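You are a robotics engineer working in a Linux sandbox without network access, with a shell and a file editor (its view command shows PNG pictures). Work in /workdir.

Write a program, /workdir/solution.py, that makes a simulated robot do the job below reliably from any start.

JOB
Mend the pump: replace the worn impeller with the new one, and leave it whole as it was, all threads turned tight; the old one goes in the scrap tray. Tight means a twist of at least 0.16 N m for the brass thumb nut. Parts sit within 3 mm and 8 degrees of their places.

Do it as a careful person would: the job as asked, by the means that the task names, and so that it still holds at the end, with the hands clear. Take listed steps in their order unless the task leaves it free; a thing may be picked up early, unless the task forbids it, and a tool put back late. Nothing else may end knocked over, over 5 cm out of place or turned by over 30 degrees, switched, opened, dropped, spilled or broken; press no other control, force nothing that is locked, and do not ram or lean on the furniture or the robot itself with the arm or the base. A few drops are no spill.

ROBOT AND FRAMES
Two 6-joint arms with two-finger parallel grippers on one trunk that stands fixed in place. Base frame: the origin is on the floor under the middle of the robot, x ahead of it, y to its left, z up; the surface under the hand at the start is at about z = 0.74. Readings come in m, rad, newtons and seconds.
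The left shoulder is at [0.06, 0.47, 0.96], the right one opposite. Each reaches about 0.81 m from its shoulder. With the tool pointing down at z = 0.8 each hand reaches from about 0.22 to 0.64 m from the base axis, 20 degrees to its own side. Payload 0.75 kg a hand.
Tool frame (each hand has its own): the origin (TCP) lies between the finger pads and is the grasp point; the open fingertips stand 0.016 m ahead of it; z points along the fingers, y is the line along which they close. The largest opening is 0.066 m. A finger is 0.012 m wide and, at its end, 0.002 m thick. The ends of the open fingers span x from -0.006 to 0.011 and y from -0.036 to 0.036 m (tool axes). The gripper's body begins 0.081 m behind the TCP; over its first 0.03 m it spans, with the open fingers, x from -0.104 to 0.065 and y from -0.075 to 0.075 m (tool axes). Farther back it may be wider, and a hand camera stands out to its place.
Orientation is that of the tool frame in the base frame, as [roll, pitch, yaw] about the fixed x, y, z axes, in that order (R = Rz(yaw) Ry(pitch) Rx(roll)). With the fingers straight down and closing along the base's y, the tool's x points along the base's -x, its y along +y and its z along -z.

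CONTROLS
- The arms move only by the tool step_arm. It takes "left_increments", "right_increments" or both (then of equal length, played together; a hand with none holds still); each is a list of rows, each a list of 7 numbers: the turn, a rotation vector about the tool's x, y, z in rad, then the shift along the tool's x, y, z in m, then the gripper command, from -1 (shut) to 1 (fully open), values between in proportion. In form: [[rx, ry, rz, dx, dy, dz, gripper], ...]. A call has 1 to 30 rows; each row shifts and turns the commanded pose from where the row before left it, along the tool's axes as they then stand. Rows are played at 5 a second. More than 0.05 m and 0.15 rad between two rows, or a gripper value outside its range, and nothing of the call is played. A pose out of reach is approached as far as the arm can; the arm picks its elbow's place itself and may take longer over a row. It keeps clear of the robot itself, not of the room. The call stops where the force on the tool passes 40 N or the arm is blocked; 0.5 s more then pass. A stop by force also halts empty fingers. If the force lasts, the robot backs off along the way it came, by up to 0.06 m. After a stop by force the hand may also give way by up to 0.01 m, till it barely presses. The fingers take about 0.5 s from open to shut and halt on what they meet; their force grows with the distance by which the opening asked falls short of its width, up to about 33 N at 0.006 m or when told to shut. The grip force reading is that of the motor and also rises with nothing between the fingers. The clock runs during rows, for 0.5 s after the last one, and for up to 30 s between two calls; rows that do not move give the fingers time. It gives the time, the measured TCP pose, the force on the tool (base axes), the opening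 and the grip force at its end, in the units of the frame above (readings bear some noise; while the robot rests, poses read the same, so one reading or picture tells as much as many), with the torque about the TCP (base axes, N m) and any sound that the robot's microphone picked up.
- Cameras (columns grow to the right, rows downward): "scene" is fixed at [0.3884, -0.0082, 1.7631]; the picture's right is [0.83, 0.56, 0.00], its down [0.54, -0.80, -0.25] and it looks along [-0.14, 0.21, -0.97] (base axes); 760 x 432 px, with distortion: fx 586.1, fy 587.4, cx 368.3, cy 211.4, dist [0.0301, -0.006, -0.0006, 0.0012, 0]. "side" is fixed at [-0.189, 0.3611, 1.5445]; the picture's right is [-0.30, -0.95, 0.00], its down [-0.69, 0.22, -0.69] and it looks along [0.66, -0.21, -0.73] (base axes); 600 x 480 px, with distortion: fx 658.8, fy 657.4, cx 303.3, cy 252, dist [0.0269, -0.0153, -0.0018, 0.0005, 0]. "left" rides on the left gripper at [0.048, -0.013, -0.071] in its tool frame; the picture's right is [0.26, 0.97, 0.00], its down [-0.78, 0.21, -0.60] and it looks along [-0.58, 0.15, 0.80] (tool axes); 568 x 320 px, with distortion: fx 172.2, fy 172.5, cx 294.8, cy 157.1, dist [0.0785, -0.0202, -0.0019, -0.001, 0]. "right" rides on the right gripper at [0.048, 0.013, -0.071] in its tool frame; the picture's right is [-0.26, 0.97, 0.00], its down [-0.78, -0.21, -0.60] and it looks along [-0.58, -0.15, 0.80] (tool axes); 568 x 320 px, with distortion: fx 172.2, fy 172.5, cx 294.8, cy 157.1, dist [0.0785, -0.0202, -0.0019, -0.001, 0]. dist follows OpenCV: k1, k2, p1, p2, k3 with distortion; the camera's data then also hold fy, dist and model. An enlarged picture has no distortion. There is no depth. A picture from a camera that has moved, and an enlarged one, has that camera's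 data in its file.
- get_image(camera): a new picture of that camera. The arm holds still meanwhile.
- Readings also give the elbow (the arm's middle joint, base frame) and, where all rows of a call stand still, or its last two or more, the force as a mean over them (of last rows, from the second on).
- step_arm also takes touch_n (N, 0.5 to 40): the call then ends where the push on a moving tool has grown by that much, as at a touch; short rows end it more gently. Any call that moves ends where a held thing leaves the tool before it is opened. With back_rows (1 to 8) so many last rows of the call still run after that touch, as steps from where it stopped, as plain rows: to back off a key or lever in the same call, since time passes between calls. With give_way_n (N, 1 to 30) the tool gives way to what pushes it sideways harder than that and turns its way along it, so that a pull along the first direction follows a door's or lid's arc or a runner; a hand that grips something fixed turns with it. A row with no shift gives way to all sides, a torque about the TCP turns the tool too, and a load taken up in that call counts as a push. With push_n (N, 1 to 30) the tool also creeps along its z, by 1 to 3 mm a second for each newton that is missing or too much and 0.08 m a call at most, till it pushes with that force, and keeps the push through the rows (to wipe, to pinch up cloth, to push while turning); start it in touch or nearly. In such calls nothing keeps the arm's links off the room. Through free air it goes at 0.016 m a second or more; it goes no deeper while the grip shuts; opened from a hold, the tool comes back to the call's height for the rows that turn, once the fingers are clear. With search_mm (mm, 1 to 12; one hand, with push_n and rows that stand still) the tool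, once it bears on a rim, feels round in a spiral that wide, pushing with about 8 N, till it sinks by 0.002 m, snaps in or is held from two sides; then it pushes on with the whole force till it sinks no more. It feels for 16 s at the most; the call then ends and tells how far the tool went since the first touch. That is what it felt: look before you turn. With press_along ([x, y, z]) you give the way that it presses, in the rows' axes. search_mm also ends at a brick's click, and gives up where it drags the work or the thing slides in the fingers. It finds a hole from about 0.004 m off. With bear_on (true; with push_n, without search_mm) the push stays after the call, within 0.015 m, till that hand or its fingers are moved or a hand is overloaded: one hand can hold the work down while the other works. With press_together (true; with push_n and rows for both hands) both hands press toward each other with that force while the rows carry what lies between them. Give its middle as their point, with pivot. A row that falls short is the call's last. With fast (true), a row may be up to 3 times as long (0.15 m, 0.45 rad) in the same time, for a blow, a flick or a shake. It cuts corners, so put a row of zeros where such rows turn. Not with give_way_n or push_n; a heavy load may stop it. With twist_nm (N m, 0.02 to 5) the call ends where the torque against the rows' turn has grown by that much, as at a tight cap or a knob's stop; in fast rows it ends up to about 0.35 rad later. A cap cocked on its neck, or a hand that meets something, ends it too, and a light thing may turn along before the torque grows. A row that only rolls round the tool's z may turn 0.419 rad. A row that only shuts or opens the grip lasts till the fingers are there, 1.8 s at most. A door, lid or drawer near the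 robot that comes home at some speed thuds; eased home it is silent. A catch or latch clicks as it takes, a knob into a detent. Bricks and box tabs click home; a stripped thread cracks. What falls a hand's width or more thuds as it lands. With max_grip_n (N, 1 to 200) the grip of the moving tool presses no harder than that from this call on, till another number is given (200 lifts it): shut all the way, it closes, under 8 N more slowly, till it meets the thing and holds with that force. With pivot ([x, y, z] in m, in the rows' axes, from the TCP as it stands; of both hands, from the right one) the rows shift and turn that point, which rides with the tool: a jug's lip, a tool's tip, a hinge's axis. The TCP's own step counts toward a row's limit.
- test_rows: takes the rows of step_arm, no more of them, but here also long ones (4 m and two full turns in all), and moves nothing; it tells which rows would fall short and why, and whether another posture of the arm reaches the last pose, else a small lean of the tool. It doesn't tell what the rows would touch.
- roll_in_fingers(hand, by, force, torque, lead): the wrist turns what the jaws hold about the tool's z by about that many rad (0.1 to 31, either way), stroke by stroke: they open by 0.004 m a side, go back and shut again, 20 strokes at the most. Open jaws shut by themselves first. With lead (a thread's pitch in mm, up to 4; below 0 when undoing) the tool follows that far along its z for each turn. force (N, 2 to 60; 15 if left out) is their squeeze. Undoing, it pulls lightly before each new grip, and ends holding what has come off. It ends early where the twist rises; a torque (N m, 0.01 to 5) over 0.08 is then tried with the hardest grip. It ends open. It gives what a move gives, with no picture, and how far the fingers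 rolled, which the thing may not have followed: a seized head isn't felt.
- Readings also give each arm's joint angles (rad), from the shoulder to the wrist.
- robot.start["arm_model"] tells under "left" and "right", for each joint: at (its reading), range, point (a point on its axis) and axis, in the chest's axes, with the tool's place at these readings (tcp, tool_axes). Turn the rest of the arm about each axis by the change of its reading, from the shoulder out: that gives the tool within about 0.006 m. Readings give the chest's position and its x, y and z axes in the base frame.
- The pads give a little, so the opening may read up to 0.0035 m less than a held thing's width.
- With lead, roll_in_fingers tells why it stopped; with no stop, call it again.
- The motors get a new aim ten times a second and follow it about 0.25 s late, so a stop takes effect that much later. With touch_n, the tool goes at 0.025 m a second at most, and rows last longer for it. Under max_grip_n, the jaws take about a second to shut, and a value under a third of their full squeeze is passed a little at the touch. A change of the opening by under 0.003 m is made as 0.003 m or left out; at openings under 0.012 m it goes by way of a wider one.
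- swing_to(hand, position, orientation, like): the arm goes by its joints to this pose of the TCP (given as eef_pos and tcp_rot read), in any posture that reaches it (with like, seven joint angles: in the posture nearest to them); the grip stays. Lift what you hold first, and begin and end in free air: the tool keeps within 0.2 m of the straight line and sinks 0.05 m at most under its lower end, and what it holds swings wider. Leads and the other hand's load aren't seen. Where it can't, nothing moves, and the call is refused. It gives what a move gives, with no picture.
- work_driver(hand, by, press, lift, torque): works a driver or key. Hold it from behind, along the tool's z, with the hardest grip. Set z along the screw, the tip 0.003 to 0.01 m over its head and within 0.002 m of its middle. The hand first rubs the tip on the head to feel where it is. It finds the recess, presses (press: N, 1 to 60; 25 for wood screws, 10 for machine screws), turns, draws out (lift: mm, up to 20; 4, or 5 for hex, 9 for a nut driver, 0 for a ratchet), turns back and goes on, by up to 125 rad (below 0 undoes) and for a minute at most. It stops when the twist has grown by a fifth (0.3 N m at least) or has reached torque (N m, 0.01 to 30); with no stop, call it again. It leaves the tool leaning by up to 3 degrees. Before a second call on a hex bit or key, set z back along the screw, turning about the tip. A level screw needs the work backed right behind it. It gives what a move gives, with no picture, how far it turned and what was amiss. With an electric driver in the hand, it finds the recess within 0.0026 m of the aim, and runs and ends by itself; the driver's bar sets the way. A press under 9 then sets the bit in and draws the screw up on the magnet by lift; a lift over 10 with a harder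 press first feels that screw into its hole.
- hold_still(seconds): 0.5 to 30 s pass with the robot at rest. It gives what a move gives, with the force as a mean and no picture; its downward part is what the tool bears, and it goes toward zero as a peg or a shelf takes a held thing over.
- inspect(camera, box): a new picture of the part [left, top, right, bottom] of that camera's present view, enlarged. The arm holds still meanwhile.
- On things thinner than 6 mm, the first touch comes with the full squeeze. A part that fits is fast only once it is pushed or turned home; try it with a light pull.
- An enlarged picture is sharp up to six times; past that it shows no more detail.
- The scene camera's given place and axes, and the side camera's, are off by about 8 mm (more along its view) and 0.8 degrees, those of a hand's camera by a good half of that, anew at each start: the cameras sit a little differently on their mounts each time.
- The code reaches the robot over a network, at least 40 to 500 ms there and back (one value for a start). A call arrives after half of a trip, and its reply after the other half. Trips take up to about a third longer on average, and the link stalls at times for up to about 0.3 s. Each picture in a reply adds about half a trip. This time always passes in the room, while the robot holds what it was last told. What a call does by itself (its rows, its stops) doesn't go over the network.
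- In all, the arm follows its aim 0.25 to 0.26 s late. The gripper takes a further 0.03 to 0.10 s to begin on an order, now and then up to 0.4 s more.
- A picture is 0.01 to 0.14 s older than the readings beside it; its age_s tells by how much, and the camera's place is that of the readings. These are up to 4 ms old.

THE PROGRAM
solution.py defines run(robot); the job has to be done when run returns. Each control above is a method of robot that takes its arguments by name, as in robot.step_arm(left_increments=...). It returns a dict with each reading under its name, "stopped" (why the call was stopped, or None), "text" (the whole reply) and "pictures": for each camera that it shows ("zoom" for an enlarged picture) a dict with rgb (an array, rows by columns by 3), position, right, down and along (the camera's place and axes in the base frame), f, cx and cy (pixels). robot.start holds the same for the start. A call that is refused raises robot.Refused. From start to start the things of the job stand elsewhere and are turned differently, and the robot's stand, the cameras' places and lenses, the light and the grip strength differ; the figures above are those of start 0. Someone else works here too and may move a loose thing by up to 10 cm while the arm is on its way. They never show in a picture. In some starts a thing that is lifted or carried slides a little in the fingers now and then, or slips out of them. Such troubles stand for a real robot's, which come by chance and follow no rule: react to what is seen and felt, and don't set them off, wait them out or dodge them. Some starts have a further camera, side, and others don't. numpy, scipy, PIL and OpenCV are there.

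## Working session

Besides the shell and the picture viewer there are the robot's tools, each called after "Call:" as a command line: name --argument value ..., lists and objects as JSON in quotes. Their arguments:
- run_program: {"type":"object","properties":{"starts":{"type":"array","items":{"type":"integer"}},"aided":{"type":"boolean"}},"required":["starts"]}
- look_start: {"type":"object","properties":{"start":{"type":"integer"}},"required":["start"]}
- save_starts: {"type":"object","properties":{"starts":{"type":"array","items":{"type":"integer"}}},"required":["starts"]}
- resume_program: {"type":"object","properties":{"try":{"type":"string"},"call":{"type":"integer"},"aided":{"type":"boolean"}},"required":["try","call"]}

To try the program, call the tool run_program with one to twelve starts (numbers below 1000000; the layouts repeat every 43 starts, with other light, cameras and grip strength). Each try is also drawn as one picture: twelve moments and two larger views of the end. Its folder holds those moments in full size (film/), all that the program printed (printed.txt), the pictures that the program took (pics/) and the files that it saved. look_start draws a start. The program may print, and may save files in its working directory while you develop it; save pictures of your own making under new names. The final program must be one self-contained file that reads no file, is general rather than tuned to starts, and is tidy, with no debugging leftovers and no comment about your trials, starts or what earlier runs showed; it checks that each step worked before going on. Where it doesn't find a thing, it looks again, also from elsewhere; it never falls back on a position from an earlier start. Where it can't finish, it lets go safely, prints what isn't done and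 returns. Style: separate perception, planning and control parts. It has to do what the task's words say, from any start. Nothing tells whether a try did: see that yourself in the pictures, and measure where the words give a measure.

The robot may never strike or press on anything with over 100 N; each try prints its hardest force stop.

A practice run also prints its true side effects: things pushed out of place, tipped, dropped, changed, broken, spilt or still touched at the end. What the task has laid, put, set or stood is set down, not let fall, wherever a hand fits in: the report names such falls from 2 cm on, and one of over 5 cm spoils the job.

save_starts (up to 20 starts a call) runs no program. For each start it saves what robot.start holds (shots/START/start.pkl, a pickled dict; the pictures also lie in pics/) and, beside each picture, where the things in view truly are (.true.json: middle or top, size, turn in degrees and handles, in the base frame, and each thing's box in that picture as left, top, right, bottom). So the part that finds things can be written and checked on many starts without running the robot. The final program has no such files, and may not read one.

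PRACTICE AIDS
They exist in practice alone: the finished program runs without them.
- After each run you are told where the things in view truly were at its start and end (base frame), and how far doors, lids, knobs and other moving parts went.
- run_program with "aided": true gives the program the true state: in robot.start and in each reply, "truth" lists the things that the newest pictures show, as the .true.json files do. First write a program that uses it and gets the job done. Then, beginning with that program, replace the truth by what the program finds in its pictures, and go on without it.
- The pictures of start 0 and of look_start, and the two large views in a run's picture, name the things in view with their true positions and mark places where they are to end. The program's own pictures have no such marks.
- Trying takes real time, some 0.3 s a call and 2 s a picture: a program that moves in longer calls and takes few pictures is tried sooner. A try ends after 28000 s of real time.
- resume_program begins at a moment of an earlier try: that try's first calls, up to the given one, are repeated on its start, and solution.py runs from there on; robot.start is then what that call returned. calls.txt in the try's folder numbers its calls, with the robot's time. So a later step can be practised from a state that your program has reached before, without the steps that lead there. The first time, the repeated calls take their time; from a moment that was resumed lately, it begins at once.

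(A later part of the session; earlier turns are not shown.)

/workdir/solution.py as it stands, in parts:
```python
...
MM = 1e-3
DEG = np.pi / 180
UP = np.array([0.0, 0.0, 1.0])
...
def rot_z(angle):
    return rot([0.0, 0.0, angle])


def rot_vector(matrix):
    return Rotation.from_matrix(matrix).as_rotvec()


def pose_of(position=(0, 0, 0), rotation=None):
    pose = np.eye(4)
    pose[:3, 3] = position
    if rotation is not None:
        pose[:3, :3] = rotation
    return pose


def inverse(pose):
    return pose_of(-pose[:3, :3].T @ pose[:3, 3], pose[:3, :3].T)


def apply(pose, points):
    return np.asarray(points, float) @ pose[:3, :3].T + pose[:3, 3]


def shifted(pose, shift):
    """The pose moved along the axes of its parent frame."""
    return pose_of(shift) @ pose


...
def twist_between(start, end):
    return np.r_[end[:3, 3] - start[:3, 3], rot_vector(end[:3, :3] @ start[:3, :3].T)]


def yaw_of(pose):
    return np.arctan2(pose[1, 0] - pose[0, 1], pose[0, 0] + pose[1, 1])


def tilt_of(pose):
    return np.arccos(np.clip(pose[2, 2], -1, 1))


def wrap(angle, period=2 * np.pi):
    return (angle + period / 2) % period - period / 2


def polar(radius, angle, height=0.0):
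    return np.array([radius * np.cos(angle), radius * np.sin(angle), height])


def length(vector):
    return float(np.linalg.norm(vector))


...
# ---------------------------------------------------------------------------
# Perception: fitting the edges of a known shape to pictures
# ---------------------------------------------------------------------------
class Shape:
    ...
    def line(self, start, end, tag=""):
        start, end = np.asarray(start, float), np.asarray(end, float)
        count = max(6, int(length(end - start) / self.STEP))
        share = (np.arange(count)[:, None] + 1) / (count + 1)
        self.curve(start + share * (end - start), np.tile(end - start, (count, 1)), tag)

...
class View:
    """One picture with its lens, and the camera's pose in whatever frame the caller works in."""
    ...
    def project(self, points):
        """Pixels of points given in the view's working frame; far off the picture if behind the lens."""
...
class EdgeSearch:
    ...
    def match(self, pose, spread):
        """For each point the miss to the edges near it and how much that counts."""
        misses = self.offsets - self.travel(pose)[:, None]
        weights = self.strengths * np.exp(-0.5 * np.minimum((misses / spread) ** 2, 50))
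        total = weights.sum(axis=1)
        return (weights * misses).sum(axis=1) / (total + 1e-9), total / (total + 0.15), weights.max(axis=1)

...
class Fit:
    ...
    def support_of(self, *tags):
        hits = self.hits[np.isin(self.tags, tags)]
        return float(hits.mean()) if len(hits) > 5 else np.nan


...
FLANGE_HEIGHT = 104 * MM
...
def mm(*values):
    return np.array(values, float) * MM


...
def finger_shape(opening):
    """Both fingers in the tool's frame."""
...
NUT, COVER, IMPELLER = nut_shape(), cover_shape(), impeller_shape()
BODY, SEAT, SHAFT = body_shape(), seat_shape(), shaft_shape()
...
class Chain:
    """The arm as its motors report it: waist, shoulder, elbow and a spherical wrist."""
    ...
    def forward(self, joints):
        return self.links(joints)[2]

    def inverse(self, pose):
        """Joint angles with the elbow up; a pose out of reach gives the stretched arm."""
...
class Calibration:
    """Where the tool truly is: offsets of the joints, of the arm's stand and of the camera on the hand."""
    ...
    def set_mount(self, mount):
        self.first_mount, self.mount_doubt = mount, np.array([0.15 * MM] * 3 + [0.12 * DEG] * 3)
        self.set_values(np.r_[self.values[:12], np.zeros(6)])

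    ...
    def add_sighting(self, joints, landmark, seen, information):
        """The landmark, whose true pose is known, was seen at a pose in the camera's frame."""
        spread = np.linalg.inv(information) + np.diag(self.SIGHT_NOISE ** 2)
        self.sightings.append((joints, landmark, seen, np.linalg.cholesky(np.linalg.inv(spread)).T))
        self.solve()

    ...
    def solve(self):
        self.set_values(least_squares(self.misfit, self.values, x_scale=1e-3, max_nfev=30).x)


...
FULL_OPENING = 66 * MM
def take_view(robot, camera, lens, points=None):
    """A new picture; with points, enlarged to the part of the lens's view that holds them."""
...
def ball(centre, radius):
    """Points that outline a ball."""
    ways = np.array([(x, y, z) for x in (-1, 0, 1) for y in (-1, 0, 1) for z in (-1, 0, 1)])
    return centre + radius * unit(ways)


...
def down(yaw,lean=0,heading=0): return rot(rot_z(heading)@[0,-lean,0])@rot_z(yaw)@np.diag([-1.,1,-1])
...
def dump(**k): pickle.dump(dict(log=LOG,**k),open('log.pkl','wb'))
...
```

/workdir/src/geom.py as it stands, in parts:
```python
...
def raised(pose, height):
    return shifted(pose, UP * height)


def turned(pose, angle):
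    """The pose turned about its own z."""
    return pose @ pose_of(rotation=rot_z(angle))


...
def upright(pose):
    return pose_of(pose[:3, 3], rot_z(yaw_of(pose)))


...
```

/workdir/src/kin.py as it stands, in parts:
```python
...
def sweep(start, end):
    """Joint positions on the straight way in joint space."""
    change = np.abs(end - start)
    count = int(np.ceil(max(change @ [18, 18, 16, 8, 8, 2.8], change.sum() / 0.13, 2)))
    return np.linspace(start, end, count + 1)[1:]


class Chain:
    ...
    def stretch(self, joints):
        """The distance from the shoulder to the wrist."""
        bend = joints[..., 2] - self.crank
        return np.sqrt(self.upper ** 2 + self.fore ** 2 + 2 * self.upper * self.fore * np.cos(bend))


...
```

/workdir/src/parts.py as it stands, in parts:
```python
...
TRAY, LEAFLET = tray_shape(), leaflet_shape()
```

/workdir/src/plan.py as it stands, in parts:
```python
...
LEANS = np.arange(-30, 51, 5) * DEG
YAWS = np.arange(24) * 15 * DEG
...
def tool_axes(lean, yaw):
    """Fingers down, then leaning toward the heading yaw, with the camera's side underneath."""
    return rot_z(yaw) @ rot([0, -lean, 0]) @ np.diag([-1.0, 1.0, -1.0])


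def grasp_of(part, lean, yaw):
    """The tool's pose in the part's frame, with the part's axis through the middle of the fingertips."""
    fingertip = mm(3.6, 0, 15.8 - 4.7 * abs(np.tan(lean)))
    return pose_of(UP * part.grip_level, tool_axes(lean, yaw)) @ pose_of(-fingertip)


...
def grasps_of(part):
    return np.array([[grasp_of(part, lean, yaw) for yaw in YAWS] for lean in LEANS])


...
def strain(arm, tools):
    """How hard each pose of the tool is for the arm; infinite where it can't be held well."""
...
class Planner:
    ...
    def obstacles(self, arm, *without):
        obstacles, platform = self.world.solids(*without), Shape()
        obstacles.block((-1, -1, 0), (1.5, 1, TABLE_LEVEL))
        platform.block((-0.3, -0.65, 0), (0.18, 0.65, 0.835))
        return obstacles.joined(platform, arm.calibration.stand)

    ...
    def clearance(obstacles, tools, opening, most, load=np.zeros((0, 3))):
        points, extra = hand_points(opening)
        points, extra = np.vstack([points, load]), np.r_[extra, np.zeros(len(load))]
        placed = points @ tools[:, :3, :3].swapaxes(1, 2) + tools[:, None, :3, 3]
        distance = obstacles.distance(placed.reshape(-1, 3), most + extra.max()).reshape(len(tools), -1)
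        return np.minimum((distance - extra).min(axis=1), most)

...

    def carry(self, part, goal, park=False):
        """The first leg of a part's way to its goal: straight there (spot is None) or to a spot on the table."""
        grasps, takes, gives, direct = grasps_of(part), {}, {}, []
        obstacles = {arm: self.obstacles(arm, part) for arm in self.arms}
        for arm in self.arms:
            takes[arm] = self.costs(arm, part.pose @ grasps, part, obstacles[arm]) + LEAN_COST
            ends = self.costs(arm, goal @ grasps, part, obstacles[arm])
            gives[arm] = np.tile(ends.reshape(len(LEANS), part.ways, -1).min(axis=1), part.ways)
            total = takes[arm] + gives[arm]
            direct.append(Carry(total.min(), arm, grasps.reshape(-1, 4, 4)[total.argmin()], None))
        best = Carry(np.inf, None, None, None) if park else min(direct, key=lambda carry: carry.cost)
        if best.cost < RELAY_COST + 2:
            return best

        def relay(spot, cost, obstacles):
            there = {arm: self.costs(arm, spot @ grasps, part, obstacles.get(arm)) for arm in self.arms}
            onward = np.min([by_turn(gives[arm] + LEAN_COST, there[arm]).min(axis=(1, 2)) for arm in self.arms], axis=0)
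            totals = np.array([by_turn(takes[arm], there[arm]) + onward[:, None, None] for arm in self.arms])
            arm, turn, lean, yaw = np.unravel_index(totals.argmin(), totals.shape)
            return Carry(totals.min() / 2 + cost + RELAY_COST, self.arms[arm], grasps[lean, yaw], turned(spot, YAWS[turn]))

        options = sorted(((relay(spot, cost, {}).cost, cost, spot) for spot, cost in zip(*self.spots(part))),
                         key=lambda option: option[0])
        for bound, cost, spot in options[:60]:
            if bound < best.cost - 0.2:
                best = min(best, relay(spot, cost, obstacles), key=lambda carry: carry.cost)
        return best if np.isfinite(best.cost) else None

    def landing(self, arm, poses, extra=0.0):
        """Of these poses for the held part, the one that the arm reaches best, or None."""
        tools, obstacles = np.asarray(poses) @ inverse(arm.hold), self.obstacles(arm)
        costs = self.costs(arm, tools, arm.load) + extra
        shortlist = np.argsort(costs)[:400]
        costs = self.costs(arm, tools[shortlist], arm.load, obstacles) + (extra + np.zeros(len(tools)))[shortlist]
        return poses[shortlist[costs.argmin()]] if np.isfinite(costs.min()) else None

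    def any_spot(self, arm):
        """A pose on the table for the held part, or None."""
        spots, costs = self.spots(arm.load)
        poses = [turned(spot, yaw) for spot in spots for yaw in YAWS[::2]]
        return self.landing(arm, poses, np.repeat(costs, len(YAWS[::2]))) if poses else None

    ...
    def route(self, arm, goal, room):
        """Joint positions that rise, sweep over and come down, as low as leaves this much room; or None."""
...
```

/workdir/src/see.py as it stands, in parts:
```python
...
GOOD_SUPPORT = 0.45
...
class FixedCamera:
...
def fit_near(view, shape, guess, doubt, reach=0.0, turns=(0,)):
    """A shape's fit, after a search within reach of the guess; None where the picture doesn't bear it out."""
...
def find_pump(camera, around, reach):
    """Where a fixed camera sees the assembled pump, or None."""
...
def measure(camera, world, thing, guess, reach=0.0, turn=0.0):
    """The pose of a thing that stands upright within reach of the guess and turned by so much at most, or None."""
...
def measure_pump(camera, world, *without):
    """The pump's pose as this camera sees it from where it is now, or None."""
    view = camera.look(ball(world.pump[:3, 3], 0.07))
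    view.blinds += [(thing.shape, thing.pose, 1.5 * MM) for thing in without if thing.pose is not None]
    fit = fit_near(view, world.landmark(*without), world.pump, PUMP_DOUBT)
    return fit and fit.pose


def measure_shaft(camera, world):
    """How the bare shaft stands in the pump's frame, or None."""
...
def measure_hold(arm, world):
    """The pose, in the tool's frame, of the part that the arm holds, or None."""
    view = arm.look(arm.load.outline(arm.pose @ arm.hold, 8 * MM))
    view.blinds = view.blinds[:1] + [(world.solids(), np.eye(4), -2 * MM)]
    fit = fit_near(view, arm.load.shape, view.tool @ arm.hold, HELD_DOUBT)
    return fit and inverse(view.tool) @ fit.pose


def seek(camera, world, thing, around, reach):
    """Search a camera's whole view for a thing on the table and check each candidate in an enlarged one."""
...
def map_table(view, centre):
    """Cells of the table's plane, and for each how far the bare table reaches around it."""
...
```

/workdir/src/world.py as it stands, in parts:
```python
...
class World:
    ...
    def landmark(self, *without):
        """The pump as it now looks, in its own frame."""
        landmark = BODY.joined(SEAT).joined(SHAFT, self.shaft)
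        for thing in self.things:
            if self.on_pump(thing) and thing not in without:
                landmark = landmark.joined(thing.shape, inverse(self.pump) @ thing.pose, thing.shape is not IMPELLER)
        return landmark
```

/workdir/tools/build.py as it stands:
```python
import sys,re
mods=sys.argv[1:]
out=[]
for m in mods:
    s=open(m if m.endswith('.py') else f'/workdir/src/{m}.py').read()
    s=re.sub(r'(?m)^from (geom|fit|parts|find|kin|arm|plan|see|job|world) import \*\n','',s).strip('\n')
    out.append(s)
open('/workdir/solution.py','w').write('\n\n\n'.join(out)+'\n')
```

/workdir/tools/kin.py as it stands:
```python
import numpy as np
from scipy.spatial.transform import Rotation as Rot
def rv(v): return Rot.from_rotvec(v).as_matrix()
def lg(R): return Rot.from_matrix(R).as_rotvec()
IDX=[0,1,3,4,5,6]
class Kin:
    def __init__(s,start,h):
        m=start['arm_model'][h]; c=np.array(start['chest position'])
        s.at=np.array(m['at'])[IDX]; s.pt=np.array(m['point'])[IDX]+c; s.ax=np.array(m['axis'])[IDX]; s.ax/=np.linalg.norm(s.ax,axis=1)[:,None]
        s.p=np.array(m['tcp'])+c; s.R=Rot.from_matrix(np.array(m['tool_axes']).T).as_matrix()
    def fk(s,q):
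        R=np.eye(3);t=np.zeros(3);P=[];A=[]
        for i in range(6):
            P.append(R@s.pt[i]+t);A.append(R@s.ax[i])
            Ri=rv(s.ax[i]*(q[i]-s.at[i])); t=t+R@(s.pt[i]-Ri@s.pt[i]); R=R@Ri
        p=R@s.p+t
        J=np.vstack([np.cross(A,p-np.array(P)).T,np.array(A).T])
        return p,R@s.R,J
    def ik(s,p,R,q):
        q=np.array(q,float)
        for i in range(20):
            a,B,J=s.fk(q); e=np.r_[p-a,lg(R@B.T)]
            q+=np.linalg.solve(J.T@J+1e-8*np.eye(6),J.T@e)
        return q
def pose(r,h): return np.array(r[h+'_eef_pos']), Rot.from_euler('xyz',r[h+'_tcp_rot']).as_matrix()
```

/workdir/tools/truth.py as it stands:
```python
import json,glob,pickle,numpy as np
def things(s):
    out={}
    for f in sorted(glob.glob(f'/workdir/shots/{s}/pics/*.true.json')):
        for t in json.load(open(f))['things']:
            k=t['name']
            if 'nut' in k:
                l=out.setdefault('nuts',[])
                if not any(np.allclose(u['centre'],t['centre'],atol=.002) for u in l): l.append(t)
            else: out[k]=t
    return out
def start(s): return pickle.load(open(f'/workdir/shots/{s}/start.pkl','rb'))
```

```bash
cd /workdir; python - <<'E'
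s=open('src/plan.py').read()
s=s.replace("def carry(self, part, goal, park=False):","def carry(self, part, goal, ways, park=False):")
s=s.replace("np.tile(ends.reshape(len(LEANS), part.ways, -1).min(axis=1), part.ways)","np.tile(ends.reshape(len(LEANS), ways, -1).min(axis=1), ways)")
open('src/plan.py','w').write(s)
E
cat > src/arm.py <<'E'
from plan import *

# ---------------------------------------------------------------------------
# Control: one arm with its gripper and camera
# ---------------------------------------------------------------------------

FIRM_GRIP = 60


class Mishap(Exception):
    """A step went wrong in a way that another attempt may put right."""


class Impasse(Exception):
    """The job can't be finished."""


class Arm:
    """Poses are true poses of the tool; joints are as the motors report them, aim as they are commanded."""

    def __init__(self, robot, side):
        self.robot, self.side = robot, side
        self.chain = Chain(robot.start, side)
        self.read(robot.start)
        self.lens = View(robot.start["pictures"][side])
        self.read_mount = inverse(self.chain.forward(self.joints)) @ self.lens.given_pose
        self.calibration = Calibration(self.chain, self.read_mount)
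        self.aim = self.resting_aim()
        self.asked_opening = FULL_OPENING
        self.load = self.hold = None
        self.pairs = []

    def read(self, reply):
        angles = reply[self.side + "_tcp_rot"]
        pose = pose_of(reply[self.side + "_eef_pos"], Rotation.from_euler("xyz", angles).as_matrix())
        self.joints = self.chain.inverse(pose)
        self.opening = reply[self.side + "_grip_width"]
        self.upthrust = reply[self.side + "_ft_force"][2]
        self.twist = -pose[:3, 2] @ reply[self.side + "_torque"]
        self.reply = reply

    @property
    def pose(self):
        return self.calibration.tool(self.joints)

    def friction(self, joints):
        """How far each joint's aim must lead before the joint moves: (downward, upward)."""
        reach = length(self.chain.forward(joints)[:2, 3] - self.chain.shoulder[:2])
        half = np.array([3.1, 8 + 24 * reach, 6.3, 2.2, 3.6, 2.2]) * 1e-3
        sag = np.array([0, -35 * reach, -3, 0, 0, 0]) * 1e-3
        return sag - half, sag + half

    def resting_aim(self):
        return self.joints + np.mean(self.friction(self.joints), axis=0)

    def play(self, aims, **options):
        """Send aims for the joints as rows. A stop ends the series, and its reason is returned."""
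        steps = []
        for before, after in zip([self.aim] + list(aims), aims):
            twist = twist_between(self.chain.forward(before), self.chain.forward(after))
            count = int(max(length(twist[:3]) / 0.045, length(twist[3:]) / 0.145)) + 1
            poses = [self.chain.forward(before + (after - before) * k / count) for k in range(count + 1)]
            steps += [inverse(first) @ second for first, second in zip(poses, poses[1:])]
        grip = float(np.clip(2 * self.asked_opening / FULL_OPENING - 1, -1, 1))
        rows = [[*map(float, rot_vector(step[:3, :3])), *map(float, step[:3, 3]), grip] for step in steps]
        for batch in np.array_split(rows, (len(rows) + 29) // 30):
            self.read(self.robot.step_arm(**{self.side + "_increments": batch.tolist()}, **options))
            if self.reply["stopped"]:
                self.aim = self.resting_aim()
                return self.reply["stopped"]
        self.aim = np.array(aims[-1])
        return None

    def follow(self, path, free=True, **options):
        """Go through a list of joint positions, leading each joint by its friction; free: touching nothing."""
        start, before, lead, aims = self.joints, self.joints, self.aim - self.joints, []
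        heading = np.zeros(6)
        for joints in path:
            low, high = self.friction(joints)
            step = joints - before
            heading = np.where(np.abs(step) > 1e-4, np.sign(step), heading)
            lead = np.where(heading > 0, np.maximum(high, lead), np.where(heading < 0, np.minimum(low, lead), lead))
            aims.append(joints + lead)
            before = joints
        stopped = self.play(aims + aims[-1:] * 2, **options)
        if free and not stopped:
            sliding = heading * (self.joints - (path[-3] if len(path) > 2 else start)) > 3e-3
            self.aim += 0.6 * sliding * (self.joints + np.where(heading > 0, high, low) - self.aim)
        return stopped

    def go(self, path, free=True):
        """Follow a path that must not end in a stop or with the load gone."""
        stopped = self.follow(path, free)
        if self.load is not None and not self.grips(self.load):
            raise Mishap(f"the {self.load.name} left the fingers")
        if stopped:
            raise Mishap(stopped)

    def move(self, pose, step=0.02, free=True):
        self.go(self.calibration.line(self.pose, pose, step), free)

    def arc(self, start, centre, angle, rise=0.0):
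        """Joint positions that swing the tool from a pose round an upright axis."""
        shares = np.linspace(0, 1, int(np.ceil(abs(angle) / 0.135)) + 1)[1:]
        return [self.calibration.joints(pose_of(centre + UP * rise * share, rot_z(angle * share)) @ shifted(start, -centre))
                for share in shares]

    def settle(self, pose, tolerance=0.5 * MM, height=1.0 * MM):
        """Friction makes the joints land a little off: nudge the fewest of them until the tool is there."""
        scale = np.array([tolerance, tolerance, height, 0.7 * DEG, 0.7 * DEG, 0.7 * DEG])
        for attempt in range(25):
            miss = twist_between(self.pose, pose) / scale
            if max(length(miss[:2]), abs(miss[2]), length(miss[3:5]), abs(miss[5])) < 1 + max(attempt - 12, 0) / 8:
                break
            effect = np.column_stack([twist_between(self.pose, self.calibration.tool(self.joints + 1e-5 * joint))
                                      for joint in np.eye(6)]) / 1e-5 / scale[:, None]
            plans = []
            for chosen in list(itertools.product((0, 1), repeat=6))[1:]:
                change = np.linalg.lstsq(effect * chosen, miss, rcond=None)[0] * chosen
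                scatter = np.sum((effect * chosen * 1.2e-3) ** 2)
                plans.append((np.sum((effect @ change - miss) ** 2) + scatter, chosen, change))
            self.go([self.joints + min(plans)[2]])
        self.relax()

    def relax(self):
        """Aim where the joints are, so that they neither creep nor press."""
        self.play([self.resting_aim()] * 2)

    def open(self, opening):
        self.asked_opening, self.load = opening, None
        self.play([self.aim] * 2)

    def shut(self):
        self.asked_opening = 0.0
        self.play([self.aim] * 2, max_grip_n=FIRM_GRIP)

    def grips(self, part):
        return abs(self.opening - part.grip_width) < 3.5 * MM

    def look(self, points=None):
        """A picture of the hand's camera, enlarged to the given points of the world."""
        self.lens.pose = self.calibration.camera(self.joints)
        view = take_view(self.robot, self.side, self.lens, points)
        view.joints = self.joints_in(view)
        view.tool = self.calibration.tool(view.joints)
        view.pose = view.tool @ self.calibration.mount
        view.blinds = [(finger_shape(self.opening), view.tool, 1.2 * MM)]
        if self.load is not None:
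            view.blinds.append((self.load.shape, view.tool @ self.hold, 1.2 * MM))
        return view

    def joints_in(self, view):
        """The joints at the moment of a picture. Its given place differs from the readings by two fixed shifts."""
        read, given = self.chain.forward(self.joints), view.given_pose @ inverse(self.read_mount)
        self.pairs.append((np.c_[read[:3, :3], np.eye(3)], given[:3, 3] - read[:3, 3]))
        terms, gaps = map(np.concatenate, zip(*self.pairs))
        shifts = np.linalg.solve(terms.T @ terms + 0.01 * np.eye(6), terms.T @ gaps)
        return self.chain.inverse(shifted(given, -self.pairs[-1][0] @ shifts))
E
cat > src/job.py <<'E'
from arm import *

# ---------------------------------------------------------------------------
# Control: the job, step by step
# ---------------------------------------------------------------------------

PITCH = 1.25 * MM
LOOSE_RISE = 6 * MM
FLAT = 45 * DEG
CONTACT_FORCE = 13.0
SEATED_TWIST = 0.15
TIGHT_TWIST = 0.36
HOVER = 45 * MM


class Stuck(Mishap):
    """A part did not come along when it was lifted."""


class Mender:
    def __init__(self, robot):
        self.arms = [Arm(robot, side) for side in ("left", "right")]
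        self.cameras = [FixedCamera(robot, name) for name in ("scene", "side") if name in robot.start["pictures"]]
        self.world = self.planner = self.active = None

    # ----- Getting about

    def travel(self, arm, goal, room=20 * MM):
        if self.active not in (None, arm):
            self.stow()
        self.active = arm
        path = self.planner.route(arm, goal, room) or self.planner.route(arm, goal, room / 2)
        if path is None:
            raise Mishap("there is no clear way")
        arm.go(path)

    @staticmethod
    def stowed(arm):
        heading = arm.chain.signs[0] * 25 * DEG
        return pose_of(arm.chain.shoulder + polar(0.22, heading, 0.1), tool_axes(0, heading))

    def stow(self):
        if self.active is not None:
            self.travel(self.active, self.stowed(self.active))
            self.active = None

    def hover(self, arm, tool):
        self.travel(arm, raised(tool, HOVER))

    # ----- Getting to know the scene and the arms

    def prepare(self):
        for arm in self.arms:
            arm.go(sweep(arm.joints, arm.chain.inverse(self.stowed(arm))))
        self.survey_pump()
        self.planner = Planner(self.world, self.arms)
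        self.survey_table()
        self.planner.arms = [arm for arm in self.arms if self.calibrate(arm)]
        if not self.planner.arms:
            raise Impasse("neither hand's camera sees the pump")

    def survey_pump(self):
        """Find the pump, and put right the given places of the fixed cameras by it."""
        anchored = []
        for camera in self.cameras * 2:
            around, reach = (self.world.pump, 0.06) if self.world else (pose_of([0.38, 0, TABLE_LEVEL + FLANGE_HEIGHT]), 0.42)
            seen = None if camera in anchored else find_pump(camera, around, reach)
            if seen is not None:
                self.world = self.world or World(pose_of([*seen[:2, 3], around[2, 3]], rot_z(yaw_of(seen))))
                camera.correction = self.world.pump @ inverse(seen)
                anchored.append(camera)
        if not anchored:
            raise Impasse("the pump is not to be seen")
        self.cameras = anchored

    def survey_table(self):
        world = self.world
        for thing in (world.leaflet, world.tray, world.new):
            for camera in self.cameras:
                if thing.pose is None:
                    thing.pose = seek(camera, world, thing, world.table[:3, 3], 0.5)
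        maps = [map_table(camera.look(), world.table[:3, 3]) for camera in self.cameras]
        world.cells, world.room = maps[0][0], np.max([room for _, room in maps], axis=0)

    def calibrate(self, arm):
        """Find the camera's place on the hand from the fingers, then the arm's errors from views of the pump."""
        pump = self.world.pump
        first = self.planner.outlooks(arm, pump[:3, 3], (0.17, 0.2, 0.24), 1, 45 * MM)
        if not first:
            return False
        self.find_mount(arm)
        self.travel(arm, first[0], 45 * MM)
        if not self.sight_pump(arm, 45 * MM):
            return False
        outlooks = self.planner.outlooks(arm, pump[:3, 3], (0.12, 0.15, 0.19), 6, 30 * MM)
        for outlook in sorted(outlooks, key=lambda tool: arm.calibration.joints(tool)[5]):
            self.travel(arm, outlook, 30 * MM)
            self.sight_pump(arm, 25 * MM)
        return len(arm.calibration.sightings) > 3

    @staticmethod
    def find_mount(arm):
        views, shapes = [], []
        for opening in mm(20, 44, 66):
            arm.open(opening)
            views.append(arm.look(apply(arm.pose, mm((0, -52, 15), (0, 52, 15), (15, 0, -15), (-10, 0, 20)))))
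            views[-1].pose, views[-1].blinds = np.eye(4), []
            shapes.append(finger_shape(arm.opening))
        fit = fit_shape(views, shapes, inverse(arm.read_mount), [4 * MM] * 3 + [0.6 * DEG] * 3, 24)
        if fit.support > GOOD_SUPPORT:
            arm.calibration.set_mount(inverse(fit.pose))

    def sight_pump(self, arm, reach):
        pump = self.world.pump
        view = arm.look(ball(pump[:3, 3] + UP * 0.01, 0.06 + reach))
        fit = fit_near(view, self.world.landmark(), pump, [8 * MM] * 3 + [4 * DEG] * 3, reach)
        if fit and fit.support > 0.55:
            arm.calibration.add_sighting(view.joints, pump, inverse(view.pose) @ fit.pose, fit.information)
            return True
        return False

    def find(self, thing, around):
        """Look for a thing that isn't where it was believed to be."""
        world, thing.pose = self.world, None
        self.stow()
        for reach in (0.15, 0.6):
            for camera in self.cameras:
                thing.pose = seek(camera, world, thing, around, reach)
                if thing.pose is not None:
                    return
        raise Impasse(f"the {thing.name} is not to be found")

    def locate(self, arm, thing, reach=0.0, turn=0.0):
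        """Measure a thing anew with the hand's camera."""
        pose = measure(arm, self.world, thing, thing.pose, reach, turn)
        if pose is None:
            raise Lost(thing)
        thing.pose = pose

    # ----- Picking up and putting down

    def come_down(self, arm, part, grasp):
        """From above a part, bring the open fingers round it."""
        for height, tolerance in ((18 * MM, 1.2 * MM), (0, 0.7 * MM)):
            tool = raised(part.pose @ grasp, height)
            arm.move(tool, 0.02 if height else 0.005)
            if arm.upthrust > CONTACT_FORCE + 5:
                raise Mishap("the fingers met something")
            arm.settle(tool, tolerance, 1.5 * tolerance)
        self.locate(arm, part)
        if length(twist_between(arm.pose, part.pose @ grasp)[:3]) > 1.5 * MM:
            arm.settle(part.pose @ grasp, 0.7 * MM)

    def pick(self, part, carry):
        """Grip a part and lift it; False if it doesn't stand as the plan took it to."""
        arm, believed = carry.arm, part.pose
        arm.open(part.opening)
        self.hover(arm, part.pose @ carry.grasp)
        self.locate(arm, part, 18 * MM, np.pi)
        turn = wrap(yaw_of(part.pose) - yaw_of(believed), 2 * np.pi / part.ways) * (part.shape is not NUT)
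        part.pose = pose_of(part.pose[:3, 3], rot_z(yaw_of(believed) + turn))
        if abs(turn) > 8 * DEG:
            return False
        self.come_down(arm, part, carry.grasp)
        arm.shut()
        if not arm.grips(part):
            raise Lost(part)
        arm.load, arm.hold = part, inverse(arm.pose) @ part.pose
        arm.hold[1, 3] = 0
        self.last_place, part.pose, start = part.pose, None, arm.pose
        stopped = arm.follow(arm.calibration.line(start, raised(start, 12 * MM), 4 * MM), free=False)
        if stopped or not arm.grips(part) or arm.pose[2, 3] < start[2, 3] + 5 * MM:
            arm.relax()
            arm.open(part.opening)
            part.pose = self.last_place
            raise Stuck(f"the {part.name} did not come along")
        arm.move(raised(start, 35 * MM), 0.008, free=False)
        self.check_hold(arm)
        return True

    def check_hold(self, arm):
        hold = measure_hold(arm, self.world)
        if hold is not None:
            arm.hold = hold

    def lower(self, arm, pose):
        """Lower the held part until something bears it; how far above this pose it then is."""
        tool = pose @ inverse(arm.hold)
        for height in np.arange(arm.pose[2, 3] - tool[2, 3] - 2 * MM, -5 * MM, -2 * MM):
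            arm.move(raised(tool, height), free=False)
            if arm.upthrust > CONTACT_FORCE:
                break
        return arm.pose[2, 3] - tool[2, 3]

    def release(self, arm):
        """Let go of the held part where it is, draw back, and see how it stands."""
        part = arm.load
        arm.relax()
        part.pose = upright(arm.pose @ arm.hold)
        arm.open(part.opening)
        arm.move(raised(arm.pose, 35 * MM), 0.008)
        self.locate(arm, part, 6 * MM)

    def set_down(self, arm, pose):
        self.travel(arm, raised(pose, 30 * MM) @ inverse(arm.hold))
        self.check_hold(arm)
        tool = raised(pose, 7 * MM) @ inverse(arm.hold)
        arm.move(tool, 0.008)
        arm.settle(tool, 2 * MM, 2 * MM)
        if self.lower(arm, pose) > 5 * MM:
            raise Mishap("something is in the way")
        self.release(arm)

    def slide_on(self, arm, pose):
        """Line the held part up over its peg by the hand's camera, and slide it down."""
        world, part = self.world, arm.load
        seat = inverse(world.pump) @ pose
        above = raised(seat, part.peg_top + 2 * MM - seat[2, 3])
        self.travel(arm, raised(world.pump @ above, 22 * MM) @ inverse(arm.hold))
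        self.check_hold(arm)
        pump = world.pump
        arm.move(raised(pump @ above, 3 * MM) @ inverse(arm.hold), 0.008)
        for _ in range(3):
            for _ in range(3):
                arm.settle(pump @ above @ inverse(arm.hold), 0.4 * MM, 0.8 * MM)
                self.check_hold(arm)
                seen = measure_pump(arm, world)
                pump = pump if seen is None else seen
                miss = twist_between(pump @ above, arm.pose @ arm.hold)
                if length(miss[:2]) < 0.45 * MM and length(miss[3:]) < 1.2 * DEG:
                    break
            if self.lower(arm, pump @ seat) < 3 * MM:
                return self.release(arm)
            arm.move(raised(pump @ above, 1 * MM) @ inverse(arm.hold), 0.005, free=False)
        raise Mishap(f"the {part.name} does not slide on")

    def goal_of(self, part):
        """Where a part belongs now, and in how many ways it may stand there."""
        world = self.world
        if part is world.worn:
            return raised(world.tray.pose, 4 * MM), len(YAWS)
        if part is world.new:
            return world.pump @ world.shaft @ part.seat, part.ways
        return raised(world.pump @ part.seat, LOOSE_RISE * (part.shape is NUT)), part.ways

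    def deliver(self, arm, carry):
        """Take the held part where the plan says, or else to any spot; True if that was its goal."""
        world, part = self.world, arm.load
        if carry.spot is None:
            goal, ways = self.goal_of(part)
            pose = self.planner.landing(arm, [turned(goal, turn) for turn in YAWS[::len(YAWS) // ways]])
            if pose is not None and part is world.worn:
                self.travel(arm, raised(pose, 75 * MM) @ inverse(arm.hold))
                self.locate(arm, world.tray, 18 * MM, 10 * DEG)
                self.set_down(arm, pose_of(self.goal_of(part)[0][:3, 3], pose[:3, :3]))
                return True
            if pose is not None:
                self.slide_on(arm, pose)
                return True
        pose = None if carry.spot is None else self.planner.landing(arm, [turned(carry.spot, turn) for turn in YAWS[[0, 1, -1]]])
        pose = self.planner.any_spot(arm) if pose is None else pose
        if pose is None:
            raise Impasse(f"there is no room for the {part.name}")
        self.set_down(arm, pose)
        return False

    def is_home(self, part):
        goal, _ = self.goal_of(part)
        miss = apply(inverse(goal), part.pose[:3, 3])
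        if part is self.world.worn:
            return np.all(np.abs(miss) < mm(35, 50, 6))
        return length(miss[:2]) < 2 * MM and abs(miss[2]) < 2.5 * MM

    def bring(self, part, park=False):
        """Bring a part to its goal, by way of the table if need be; or park it on the table."""
        carry = None
        for _ in range(10):
            try:
                if carry is None or carry.arm.load is None:
                    carry = self.planner.carry(part, *self.goal_of(part), park)
                    if carry is None:
                        raise Impasse(f"the {part.name} is out of reach")
                    if not self.pick(part, carry):
                        continue
                self.deliver(carry.arm, carry)
                if park or self.is_home(part):
                    return
            except Stuck:
                if part.shape is not NUT:
                    continue
                self.unscrew(part, 1.5)
            except Mishap as mishap:
                self.recover(mishap)
        raise Impasse(f"the {part.name} could not be moved")

    def recover(self, mishap):
        """Back away upward, and look for whatever has gone missing."""
        arm, lost = self.active, mishap.thing if isinstance(mishap, Lost) else None
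        if arm is not None:
            if arm.load is not None and not arm.grips(arm.load):
                lost = arm.load
                lost.pose = upright(arm.pose @ arm.hold)
            if arm.load is None or lost is arm.load:
                arm.open(max(arm.asked_opening, 35 * MM))
            arm.follow(arm.calibration.line(arm.pose, raised(arm.pose, 25 * MM), 0.008), free=False)
        if lost is not None:
            self.find(lost, lost.pose[:3, 3])

    # ----- Turning the nuts

    def reach_nut(self, nut, way):
        """Bring the open fingers round a nut, at the start of a stroke that turns it this way."""
        stroke = self.planner.stroke(nut)
        if stroke is None:
            raise Impasse(f"{nut.name} is out of reach")
        nut.pose = pose_of(nut.pose[:3, 3])
        grasp = grasp_of(nut, stroke.lean, stroke.low if way > 0 else stroke.high)
        stroke.arm.open(nut.opening)
        self.hover(stroke.arm, nut.pose @ grasp)
        self.locate(stroke.arm, nut, 6 * MM)
        nut.pose = pose_of(nut.pose[:3, 3])
        self.come_down(stroke.arm, nut, grasp)
        nut.pose = pose_of(nut.pose[:3, 3])
        return stroke

    def swing_open(self, stroke, nut, heading, to):
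        """Let go of the nut and swing the open fingers to another heading."""
        arm = stroke.arm
        arm.relax()
        arm.open(nut.opening)
        arm.go(arm.arc(nut.pose @ grasp_of(nut, stroke.lean, heading), nut.pose[:3, 3], to - heading))
        arm.settle(nut.pose @ grasp_of(nut, stroke.lean, to), 0.9 * MM, 1.2 * MM)

    def grip_nut(self, arm, nut):
        arm.shut()
        if not arm.grips(nut):
            raise Mishap(f"the fingers missed {nut.name}")

    def rise_of(self, nut):
        return (inverse(self.world.pump @ nut.seat) @ nut.pose)[2, 3]

    def unscrew(self, nut, turns=6.6):
        stroke = self.reach_nut(nut, 1)
        arm, heading, widths = stroke.arm, stroke.low, []
        probes = stroke.low + np.arange(3) * FLAT / 3
        for probe in probes:
            if probe != heading:
                self.swing_open(stroke, nut, heading, probe)
            self.grip_nut(arm, nut)
            heading = probe
            widths.append(arm.opening)
        begin = stroke.low + (np.angle(-np.dot(widths, np.exp(8j * (probes - stroke.low)))) / 8 + 0.1) % FLAT - 0.1
        turned_by = looked = 0.0
        while turned_by < turns * 2 * np.pi:
            self.swing_open(stroke, nut, heading, begin)
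            if turned_by > looked + 5:
                self.locate(arm, nut)
                nut.pose, looked = pose_of(nut.pose[:3, 3]), turned_by
            self.grip_nut(arm, nut)
            angle = stroke.high - begin
            rise = np.clip(LOOSE_RISE - self.rise_of(nut), 0, PITCH * angle / (2 * np.pi))
            arm.go(arm.arc(arm.pose, nut.pose[:3, 3], angle, rise), free=False)
            nut.pose = raised(nut.pose, rise)
            heading, begin, turned_by = stroke.high, stroke.low, turned_by + angle
        arm.relax()
        arm.open(nut.opening)

    def screw_on(self, nut):
        stroke = self.reach_nut(nut, -1)
        arm, turned_by, looked = stroke.arm, 0.0, 0.0
        while turned_by < 10 * 2 * np.pi:
            self.grip_nut(arm, nut)
            angle, start = stroke.low - stroke.high, arm.pose
            stopped = arm.follow(arm.arc(start, nut.pose[:3, 3], angle, PITCH * angle / (2 * np.pi)), False, twist_nm=SEATED_TWIST)
            heading = stroke.low
            if stopped:
                heading = stroke.high - (yaw_of(start @ inverse(arm.pose)) + 0.2) % (2 * np.pi) + 0.2
                if self.tighten(stroke, nut, heading):
                    break
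            nut.pose = raised(nut.pose, PITCH * (heading - stroke.high) / (2 * np.pi))
            turned_by += stroke.high - heading
            self.swing_open(stroke, nut, heading, stroke.high)
            if turned_by > looked + 5:
                self.locate(arm, nut)
                nut.pose, looked = pose_of(nut.pose[:3, 3]), turned_by
        else:
            raise Impasse(f"{nut.name} does not get tight")
        arm.relax()
        arm.open(nut.opening)
        arm.move(raised(arm.pose, 35 * MM), 0.008)
        self.locate(arm, nut, 6 * MM)

    def tighten(self, stroke, nut, heading):
        """Go on turning in small steps till the twist is high enough or the nut's corners pry the fingers apart."""
        arm, start, width = stroke.arm, stroke.arm.pose, stroke.arm.opening
        lead = arm.aim - arm.joints
        for step in range(1, 13):
            arm.play([arm.arc(start, nut.pose[:3, 3], -0.05 * step)[-1] + lead] * 3)
            if arm.twist > TIGHT_TWIST * np.cos(stroke.lean) or arm.opening > width + 0.7 * MM:
                return True
        return False

    # ----- The job

    def look_at_shaft(self):
        world = self.world
        views = [(arm, tool) for arm in self.planner.arms for tool in self.planner.outlooks(arm, world.pump[:3, 3], (0.09, 0.13), 2, 25 * MM)]
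        for arm, tool in sorted(views, key=lambda view: view[0] is not self.active):
            self.travel(arm, tool)
            shaft = measure_shaft(arm, world)
            if shaft is not None:
                world.shaft = shaft
                return
        raise Impasse("the bare shaft is not to be seen")

    def mend(self):
        self.prepare()
        world = self.world
        spot = self.planner.carry(world.cover, *self.goal_of(world.cover), park=True)
        self.planner.kept_free = [(world.cover, spot.spot[:3, 3])] if spot else []
        for nut in world.nuts:
            self.unscrew(nut)
            self.bring(nut, park=True)
        self.bring(world.cover, park=True)
        self.planner.kept_free = []
        self.bring(world.worn)
        self.look_at_shaft()
        self.bring(world.new)
        self.bring(world.cover)
        for nut in world.nuts:
            self.bring(nut)
            self.screw_on(nut)
        self.stow()


class Lost(Mishap):
    def __init__(self, thing):
        super().__init__(f"the {thing.name} is not where it was")
        self.thing = thing


def run(robot):
    Mender(robot).mend()
E
cat > tools/debug.py <<'E'
# ---- debugging layer (never part of the final program)
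import pickle, time, traceback, functools
np.set_printoptions(suppress=True,linewidth=220,precision=3)
LOG=[]; TXT=open('log.txt','w'); DEPTH=[0]; DBG={'calls':0,'m':None}
def say(*a): print(' '*DEPTH[0]+' '.join(str(x) for x in a),file=TXT,flush=True)
def tw(a,b): t=twist_between(a,b); return np.r_[t[:3]*1e3,t[3:]/DEG].round(1)
def brief(x):
    if isinstance(x,Arm): return x.side
    if isinstance(x,Thing): return x.name
    if isinstance(x,FixedCamera): return x.name
    if isinstance(x,np.ndarray) and x.shape==(4,4): return '[%.1f %.1f %.1f y%.0f t%.1f]'%(*(x[:3,3]*1e3),yaw_of(x if x[2,2]>0 else x@np.diag([-1.,1,-1,1]))/DEG,min(tilt_of(x),np.pi-tilt_of(x))/DEG)
    if isinstance(x,tuple) and hasattr(x,'_fields'): return type(x).__name__+'('+' '.join(brief(v) for v in x)+')'
    if isinstance(x,float): return '%.4g'%x
    if isinstance(x,(World,View,Mender,Planner,list)): return ''
    return str(x)[:100]
def traced(f,name):
    @functools.wraps(f)
    def g(*a,**k):
        t0=time.process_time(); say('>',name,*[brief(x) for x in a],*[brief(x) for x in k.values()],'#%d'%DBG['calls']); DEPTH[0]+=1
        try: r=f(*a,**k)
        except Exception as e:
            say('!!',name,type(e).__name__,e); raise
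        finally: DEPTH[0]-=1
        dt=time.process_time()-t0
        if r is not None or dt>3: say('<',name,brief(r),'%.0fs'%dt if dt>3 else '')
        return r
    return g
for _n,_f in list(vars(Mender).items()):
    if callable(_f) and not _n.startswith('__') and not isinstance(_f,staticmethod) and _n not in ('goal_of','rise_of','hover','grip_nut','check_hold'): setattr(Mender,_n,traced(_f,_n))
for _n in ('carry','stroke','landing','any_spot'): setattr(Planner,_n,traced(getattr(Planner,_n),_n))
for _n in ('seek','find_pump','measure_shaft'): globals()[_n]=traced(globals()[_n],_n)
_fit_shape=fit_shape
def fit_shape(views,shape,guess,doubt,reach):
    f=_fit_shape(views,shape,guess,doubt,reach); v=views[0]; s=f.searches[0]
    if not hasattr(v,'jpg'): v.jpg=cv2.imencode('.jpg',v.rgb,[1,92])[1]
    name={NUT:'nut',COVER:'cover',IMPELLER:'imp',TRAY:'tray',LEAFLET:'leaf',SHAFT:'shaft'}.get(shape,'pump') if not isinstance(shape,list) else 'fingers'
    LOG.append(dict(tag=name,jpg=v.jpg,focal=v.focal,centre=v.centre,dist=v.dist,pose=v.pose,given=v.given_pose,joints=getattr(v,'joints',None),tool=getattr(v,'tool',None),fit=f.pose,guess=guess,support=f.support,
        px=v.project(apply(f.pose,s.points)).astype(np.float32),hit=s.match(f.pose,1.5)[2].astype(np.float16)))
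    say('fit',len(LOG)-1,name,'sup %.2f n %d'%(f.support,f.count),'bore %.2f'%f.support_of('bore') if name=='imp' else '',brief(f.pose),'moved',tw(guess,f.pose))
    return f
_play=Arm.play
def play(a,aims,**o):
    r=_play(a,aims,**o); p=a.reply
    if r or DBG.get('verbose',True): say('.',a.side[0],'#%d'%DBG['calls'],'n%d'%len(aims),brief(a.pose),'s%.3f'%a.chain.stretch(a.joints),'F',np.round(p[a.side+'_ft_force']).astype(int),'Tt %.2f'%a.twist,'w %.1f'%(a.opening*1e3),('STOP '+r) if r else '')
    for l in p['text'].split('\n'):
        if 'sound' in l or 'hear' in l: say('SOUND',l)
    return r
Arm.play=play
class Spy:
    def __init__(s,robot): s.r=robot; s.start=robot.start; s.Refused=robot.Refused
    def __getattr__(s,n):
        def f(**k):
            DBG['calls']+=1; r=getattr(s.r,n)(**k)
            for t in r.get('truth') or []:
                key=t['name']; now=(tuple(t['centre']),t.get('yaw'),t.get('tilt'))
                seen=DBG.setdefault('truth',{}).setdefault(key,[])
                if now not in seen[-3 if 'nut' in key else -1:]: seen.append(now); say('truth',key[:14],*now)
            return r
        return f
_init=Mender.__init__
def init(m,robot): DBG['m']=m; _init(m,robot)
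Mender.__init__=init
_run=run
def run(robot):
    t0=time.process_time()
    try: _run(Spy(robot))
    except Exception: say(traceback.format_exc()); print(traceback.format_exc()[-600:])
    finally:
        m=DBG['m']; print('calls',DBG['calls'],'cpu %.0f'%(time.process_time()-t0))
        pickle.dump(dict(log=LOG,cal={a.side:a.calibration.values for a in m.arms}),open('log.pkl','wb'))
E
cat > tools/mk.sh <<'E'
#!/bin/sh
cd /workdir; python tools/build.py geom fit parts find world see kin plan arm job "$@" && python -c "
import solution"; rm -f log.txt
E
chmod +x tools/mk.sh; tools/mk.sh tools/debug.py; wc solution.py
```

```text
 1809  9680 84617 solution.py
```

```bash
cd /workdir; cat > tmp/p1.py <<'E'
import sys,time; sys.path[:0]=['/workdir/src','/workdir/tools']
import pickle
from job import *
from truth import things,start
D=pickle.load(open('tmp/stowed.pkl','rb'))
class R: pass
def sim(s):
    st=start(s); t=things(s); r=R(); r.start=st; arms=[Arm(r,x) for x in ('left','right')]
    yaw=(t['worn impeller']['yaw']+90)*DEG; w=World(pose_of([*t['worn impeller']['centre'][:2],.844],rot_z(yaw)))
    P=lambda k,o=90:pose_of([*t[k]['centre'][:2],.74],rot_z((t[k]['yaw']+o)*DEG))
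    w.tray.pose=P('scrap tray'); w.new.pose=P('new impeller')
    if 'spa pump leaflet' in t: w.leaflet.pose=P('spa pump leaflet')
    if s in D:
        v=D[s][0]; v.blinds=[]; w.cells,w.room=map_table(v,w.table[:3,3])
    else:
        g=np.arange(-27,28)*.016; w.cells=w.table[:3,3]+np.stack(np.meshgrid(g,g,[0]),-1).reshape(-1,3); w.room=w.cells[:,0]-.21
    p=Planner(w,arms); m=Mender.__new__(Mender); m.world=w; out=[]; t0=time.time()
    def lean(c): return round(np.degrees(np.arctan2(c.grasp[2,0]*-1,-c.grasp[2,2])))
    def bring(part,park=False):
        for i in range(3):
            c=p.carry(part,*m.goal_of(part),park)
            if c is None: out.append(part.name[:4]+' NONE'); return
            out.append('%s:%s%d %.1f%s'%(part.name[:1]+part.name[-1],c.arm.side[0],lean(c),c.cost,'' if c.spot is None else '@%d,%d'%tuple(c.spot[:2,3]*100)))
            part.pose=m.goal_of(part)[0] if c.spot is None else c.spot
            if park or c.spot is None: return
    c=p.carry(w.cover,*m.goal_of(w.cover),True); p.kept_free=[(w.cover,c.spot[:3,3])] if c else []
    for n in w.nuts:
        k=p.stroke(n); out.append('S%s%d/%d %.1f'%(k.arm.side[0],round(k.lean/DEG),round((k.high-k.low)/DEG),k.cost) if k else 'S NONE'); n.pose=raised(n.pose,.006); bring(n,True)
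    bring(w.cover,True); p.kept_free=[]; bring(w.worn); bring(w.new); bring(w.cover)
    for n in w.nuts: bring(n)
    print(s,' | '.join(out),'%.0fs'%(time.time()-t0),flush=True)
for s in map(int,sys.argv[1:]): sim(s)
E
python tmp/p1.py 0 5 31
```

```text
0 Sl0/315 2.3 | n1:l-10 4.5@37,18 | Sl0/315 2.2 | n2:l0 4.5@43,24 | Sl0/315 2.2 | n3:l0 4.6@27,45 | cr:l5 8.2@30,2 | wr:l20 0.8 | nr:l10 0.5 | cr:l5 0.0 | n1:l-10 0.2 | n2:l0 0.0 | n3:l0 0.0 3s
5 S NONE | n1:r25 7.5@29,0 | Sl0/315 4.8 | n2:l15 4.8@29,7 | Sr0/315 4.8 | n3:r15 4.7@45,-13 | cr:l25 6.4@32,23 | wr:r20 1.4 | nr:l25 1.4 | cr:l25 1.3 | n1:r25 3.2 | n2:l15 0.4 | n3:r15 0.4 9s
31 Sl10/90 7.5 | n1:l20 5.1@35,15 | Sl0/315 2.2 | n2:l0 4.4@35,6 | Sl10/180 4.0 | n3:l15 5.0@54,29 | cr:l10 4.9@41,34 | wr:l10 5.1@30,-1 | wr:r10 0.2 | nr:l10 0.3 | cr:l10 0.2 | n1:l20 0.8 | n2:l0 0.0 | n3:l15 0.6 14s
```

```bash
cd /workdir; cat > tmp/p2.py <<'E'
import sys,time; sys.path[:0]=['/workdir/src','/workdir/tools']
from job import *
from truth import things,start
np.set_printoptions(suppress=True,linewidth=250,precision=1)
class R: pass
s=int(sys.argv[1]); st=start(s); t=things(s); r=R(); r.start=st; arms=[Arm(r,x) for x in ('left','right')]
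w=World(pose_of([*t['worn impeller']['centre'][:2],.844])); p=Planner(w,arms); a=arms[0]; nut=w.nuts[0]
tools=pose_of(nut.pose[:3,3])@grasps_of(nut); c,j=strain(a,tools); S=a.chain.stretch(j); G=p.clearance(p.obstacles(a,nut),tools.reshape(-1,4,4),nut.opening,.012).reshape(c.shape)
o=np.r_[16:24,0:3]; print('yaw',np.degrees(YAWS[o]))
for l in range(6,17): print('%3d'%round(LEANS[l]/DEG),(S[l,o]*1e3).round().astype(int),G[l,o]*1e3)
E
python tmp/p2.py 5
```

```text
yaw [240. 255. 270. 285. 300. 315. 330. 345.   0.  15.  30.]
  0 [606 606 606 606 606 606 606 606 606 606 606] [ 3.7  3.5  3.7  3.5  3.7  4.1  6.5 10.3 12.  10.3  6.5]
  5 [606 606 606 606 606 606 606 606 606 606 606] [ 3.7  3.3  2.9  2.7  2.9  3.3  6.1  9.9 12.   9.9  6.1]
 10 [606 606 606 606 606 606 606 606 606 606 606] [ 3.7  2.4  2.1  1.9  2.1  2.5  5.8  9.6 12.   9.6  5.8]
 15 [606 606 606 598 593 592 594 601 606 606 606] [ 3.7  1.6  1.3  1.1  1.3  2.   5.6  9.4 12.   9.4  5.6]
 20 [606 606 592 581 575 573 577 585 598 606 606] [ 3.7  0.9  0.5  0.4  0.6  1.9  5.5  9.3 12.   9.3  5.5]
 25 [606 598 580 565 557 555 560 571 587 606 606] [ 3.3  0.3 -0.3 -0.4 -0.1  0.4  4.6  8.  11.   8.   4.6]
 30 [606 590 567 550 540 537 543 557 576 600 606] [ 2.5 -0.3 -1.  -1.  -2.  -2.   0.9  4.3  7.1  4.3  0.9]
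 35 [606 582 556 535 523 520 527 543 566 594 606] [ 1.7 -0.9 -1.7 -1.7 -3.8 -4.3 -2.4 -0.4  3.4 -0.4 -2.4]
 40 [606 575 545 522 507 504 512 530 557 588 606] [ 0.7 -1.6 -2.4 -2.3 -4.4 -5.6 -5.3 -5.3  0.8 -5.3 -5.3]
 45 [605 568 535 509 493 489 498 519 548 583 606] [ -0.2  -2.2  -3.   -2.3  -3.6  -7.9 -12.5 -10.4  -2.2 -10.4 -12.5]
 50 [603 563 526 497 480 476 486 508 541 579 606] [ -1.2  -3.   -3.5  -2.2  -3.5 -11.5 -12.1 -11.   -2.4 -11.  -12.1]
```

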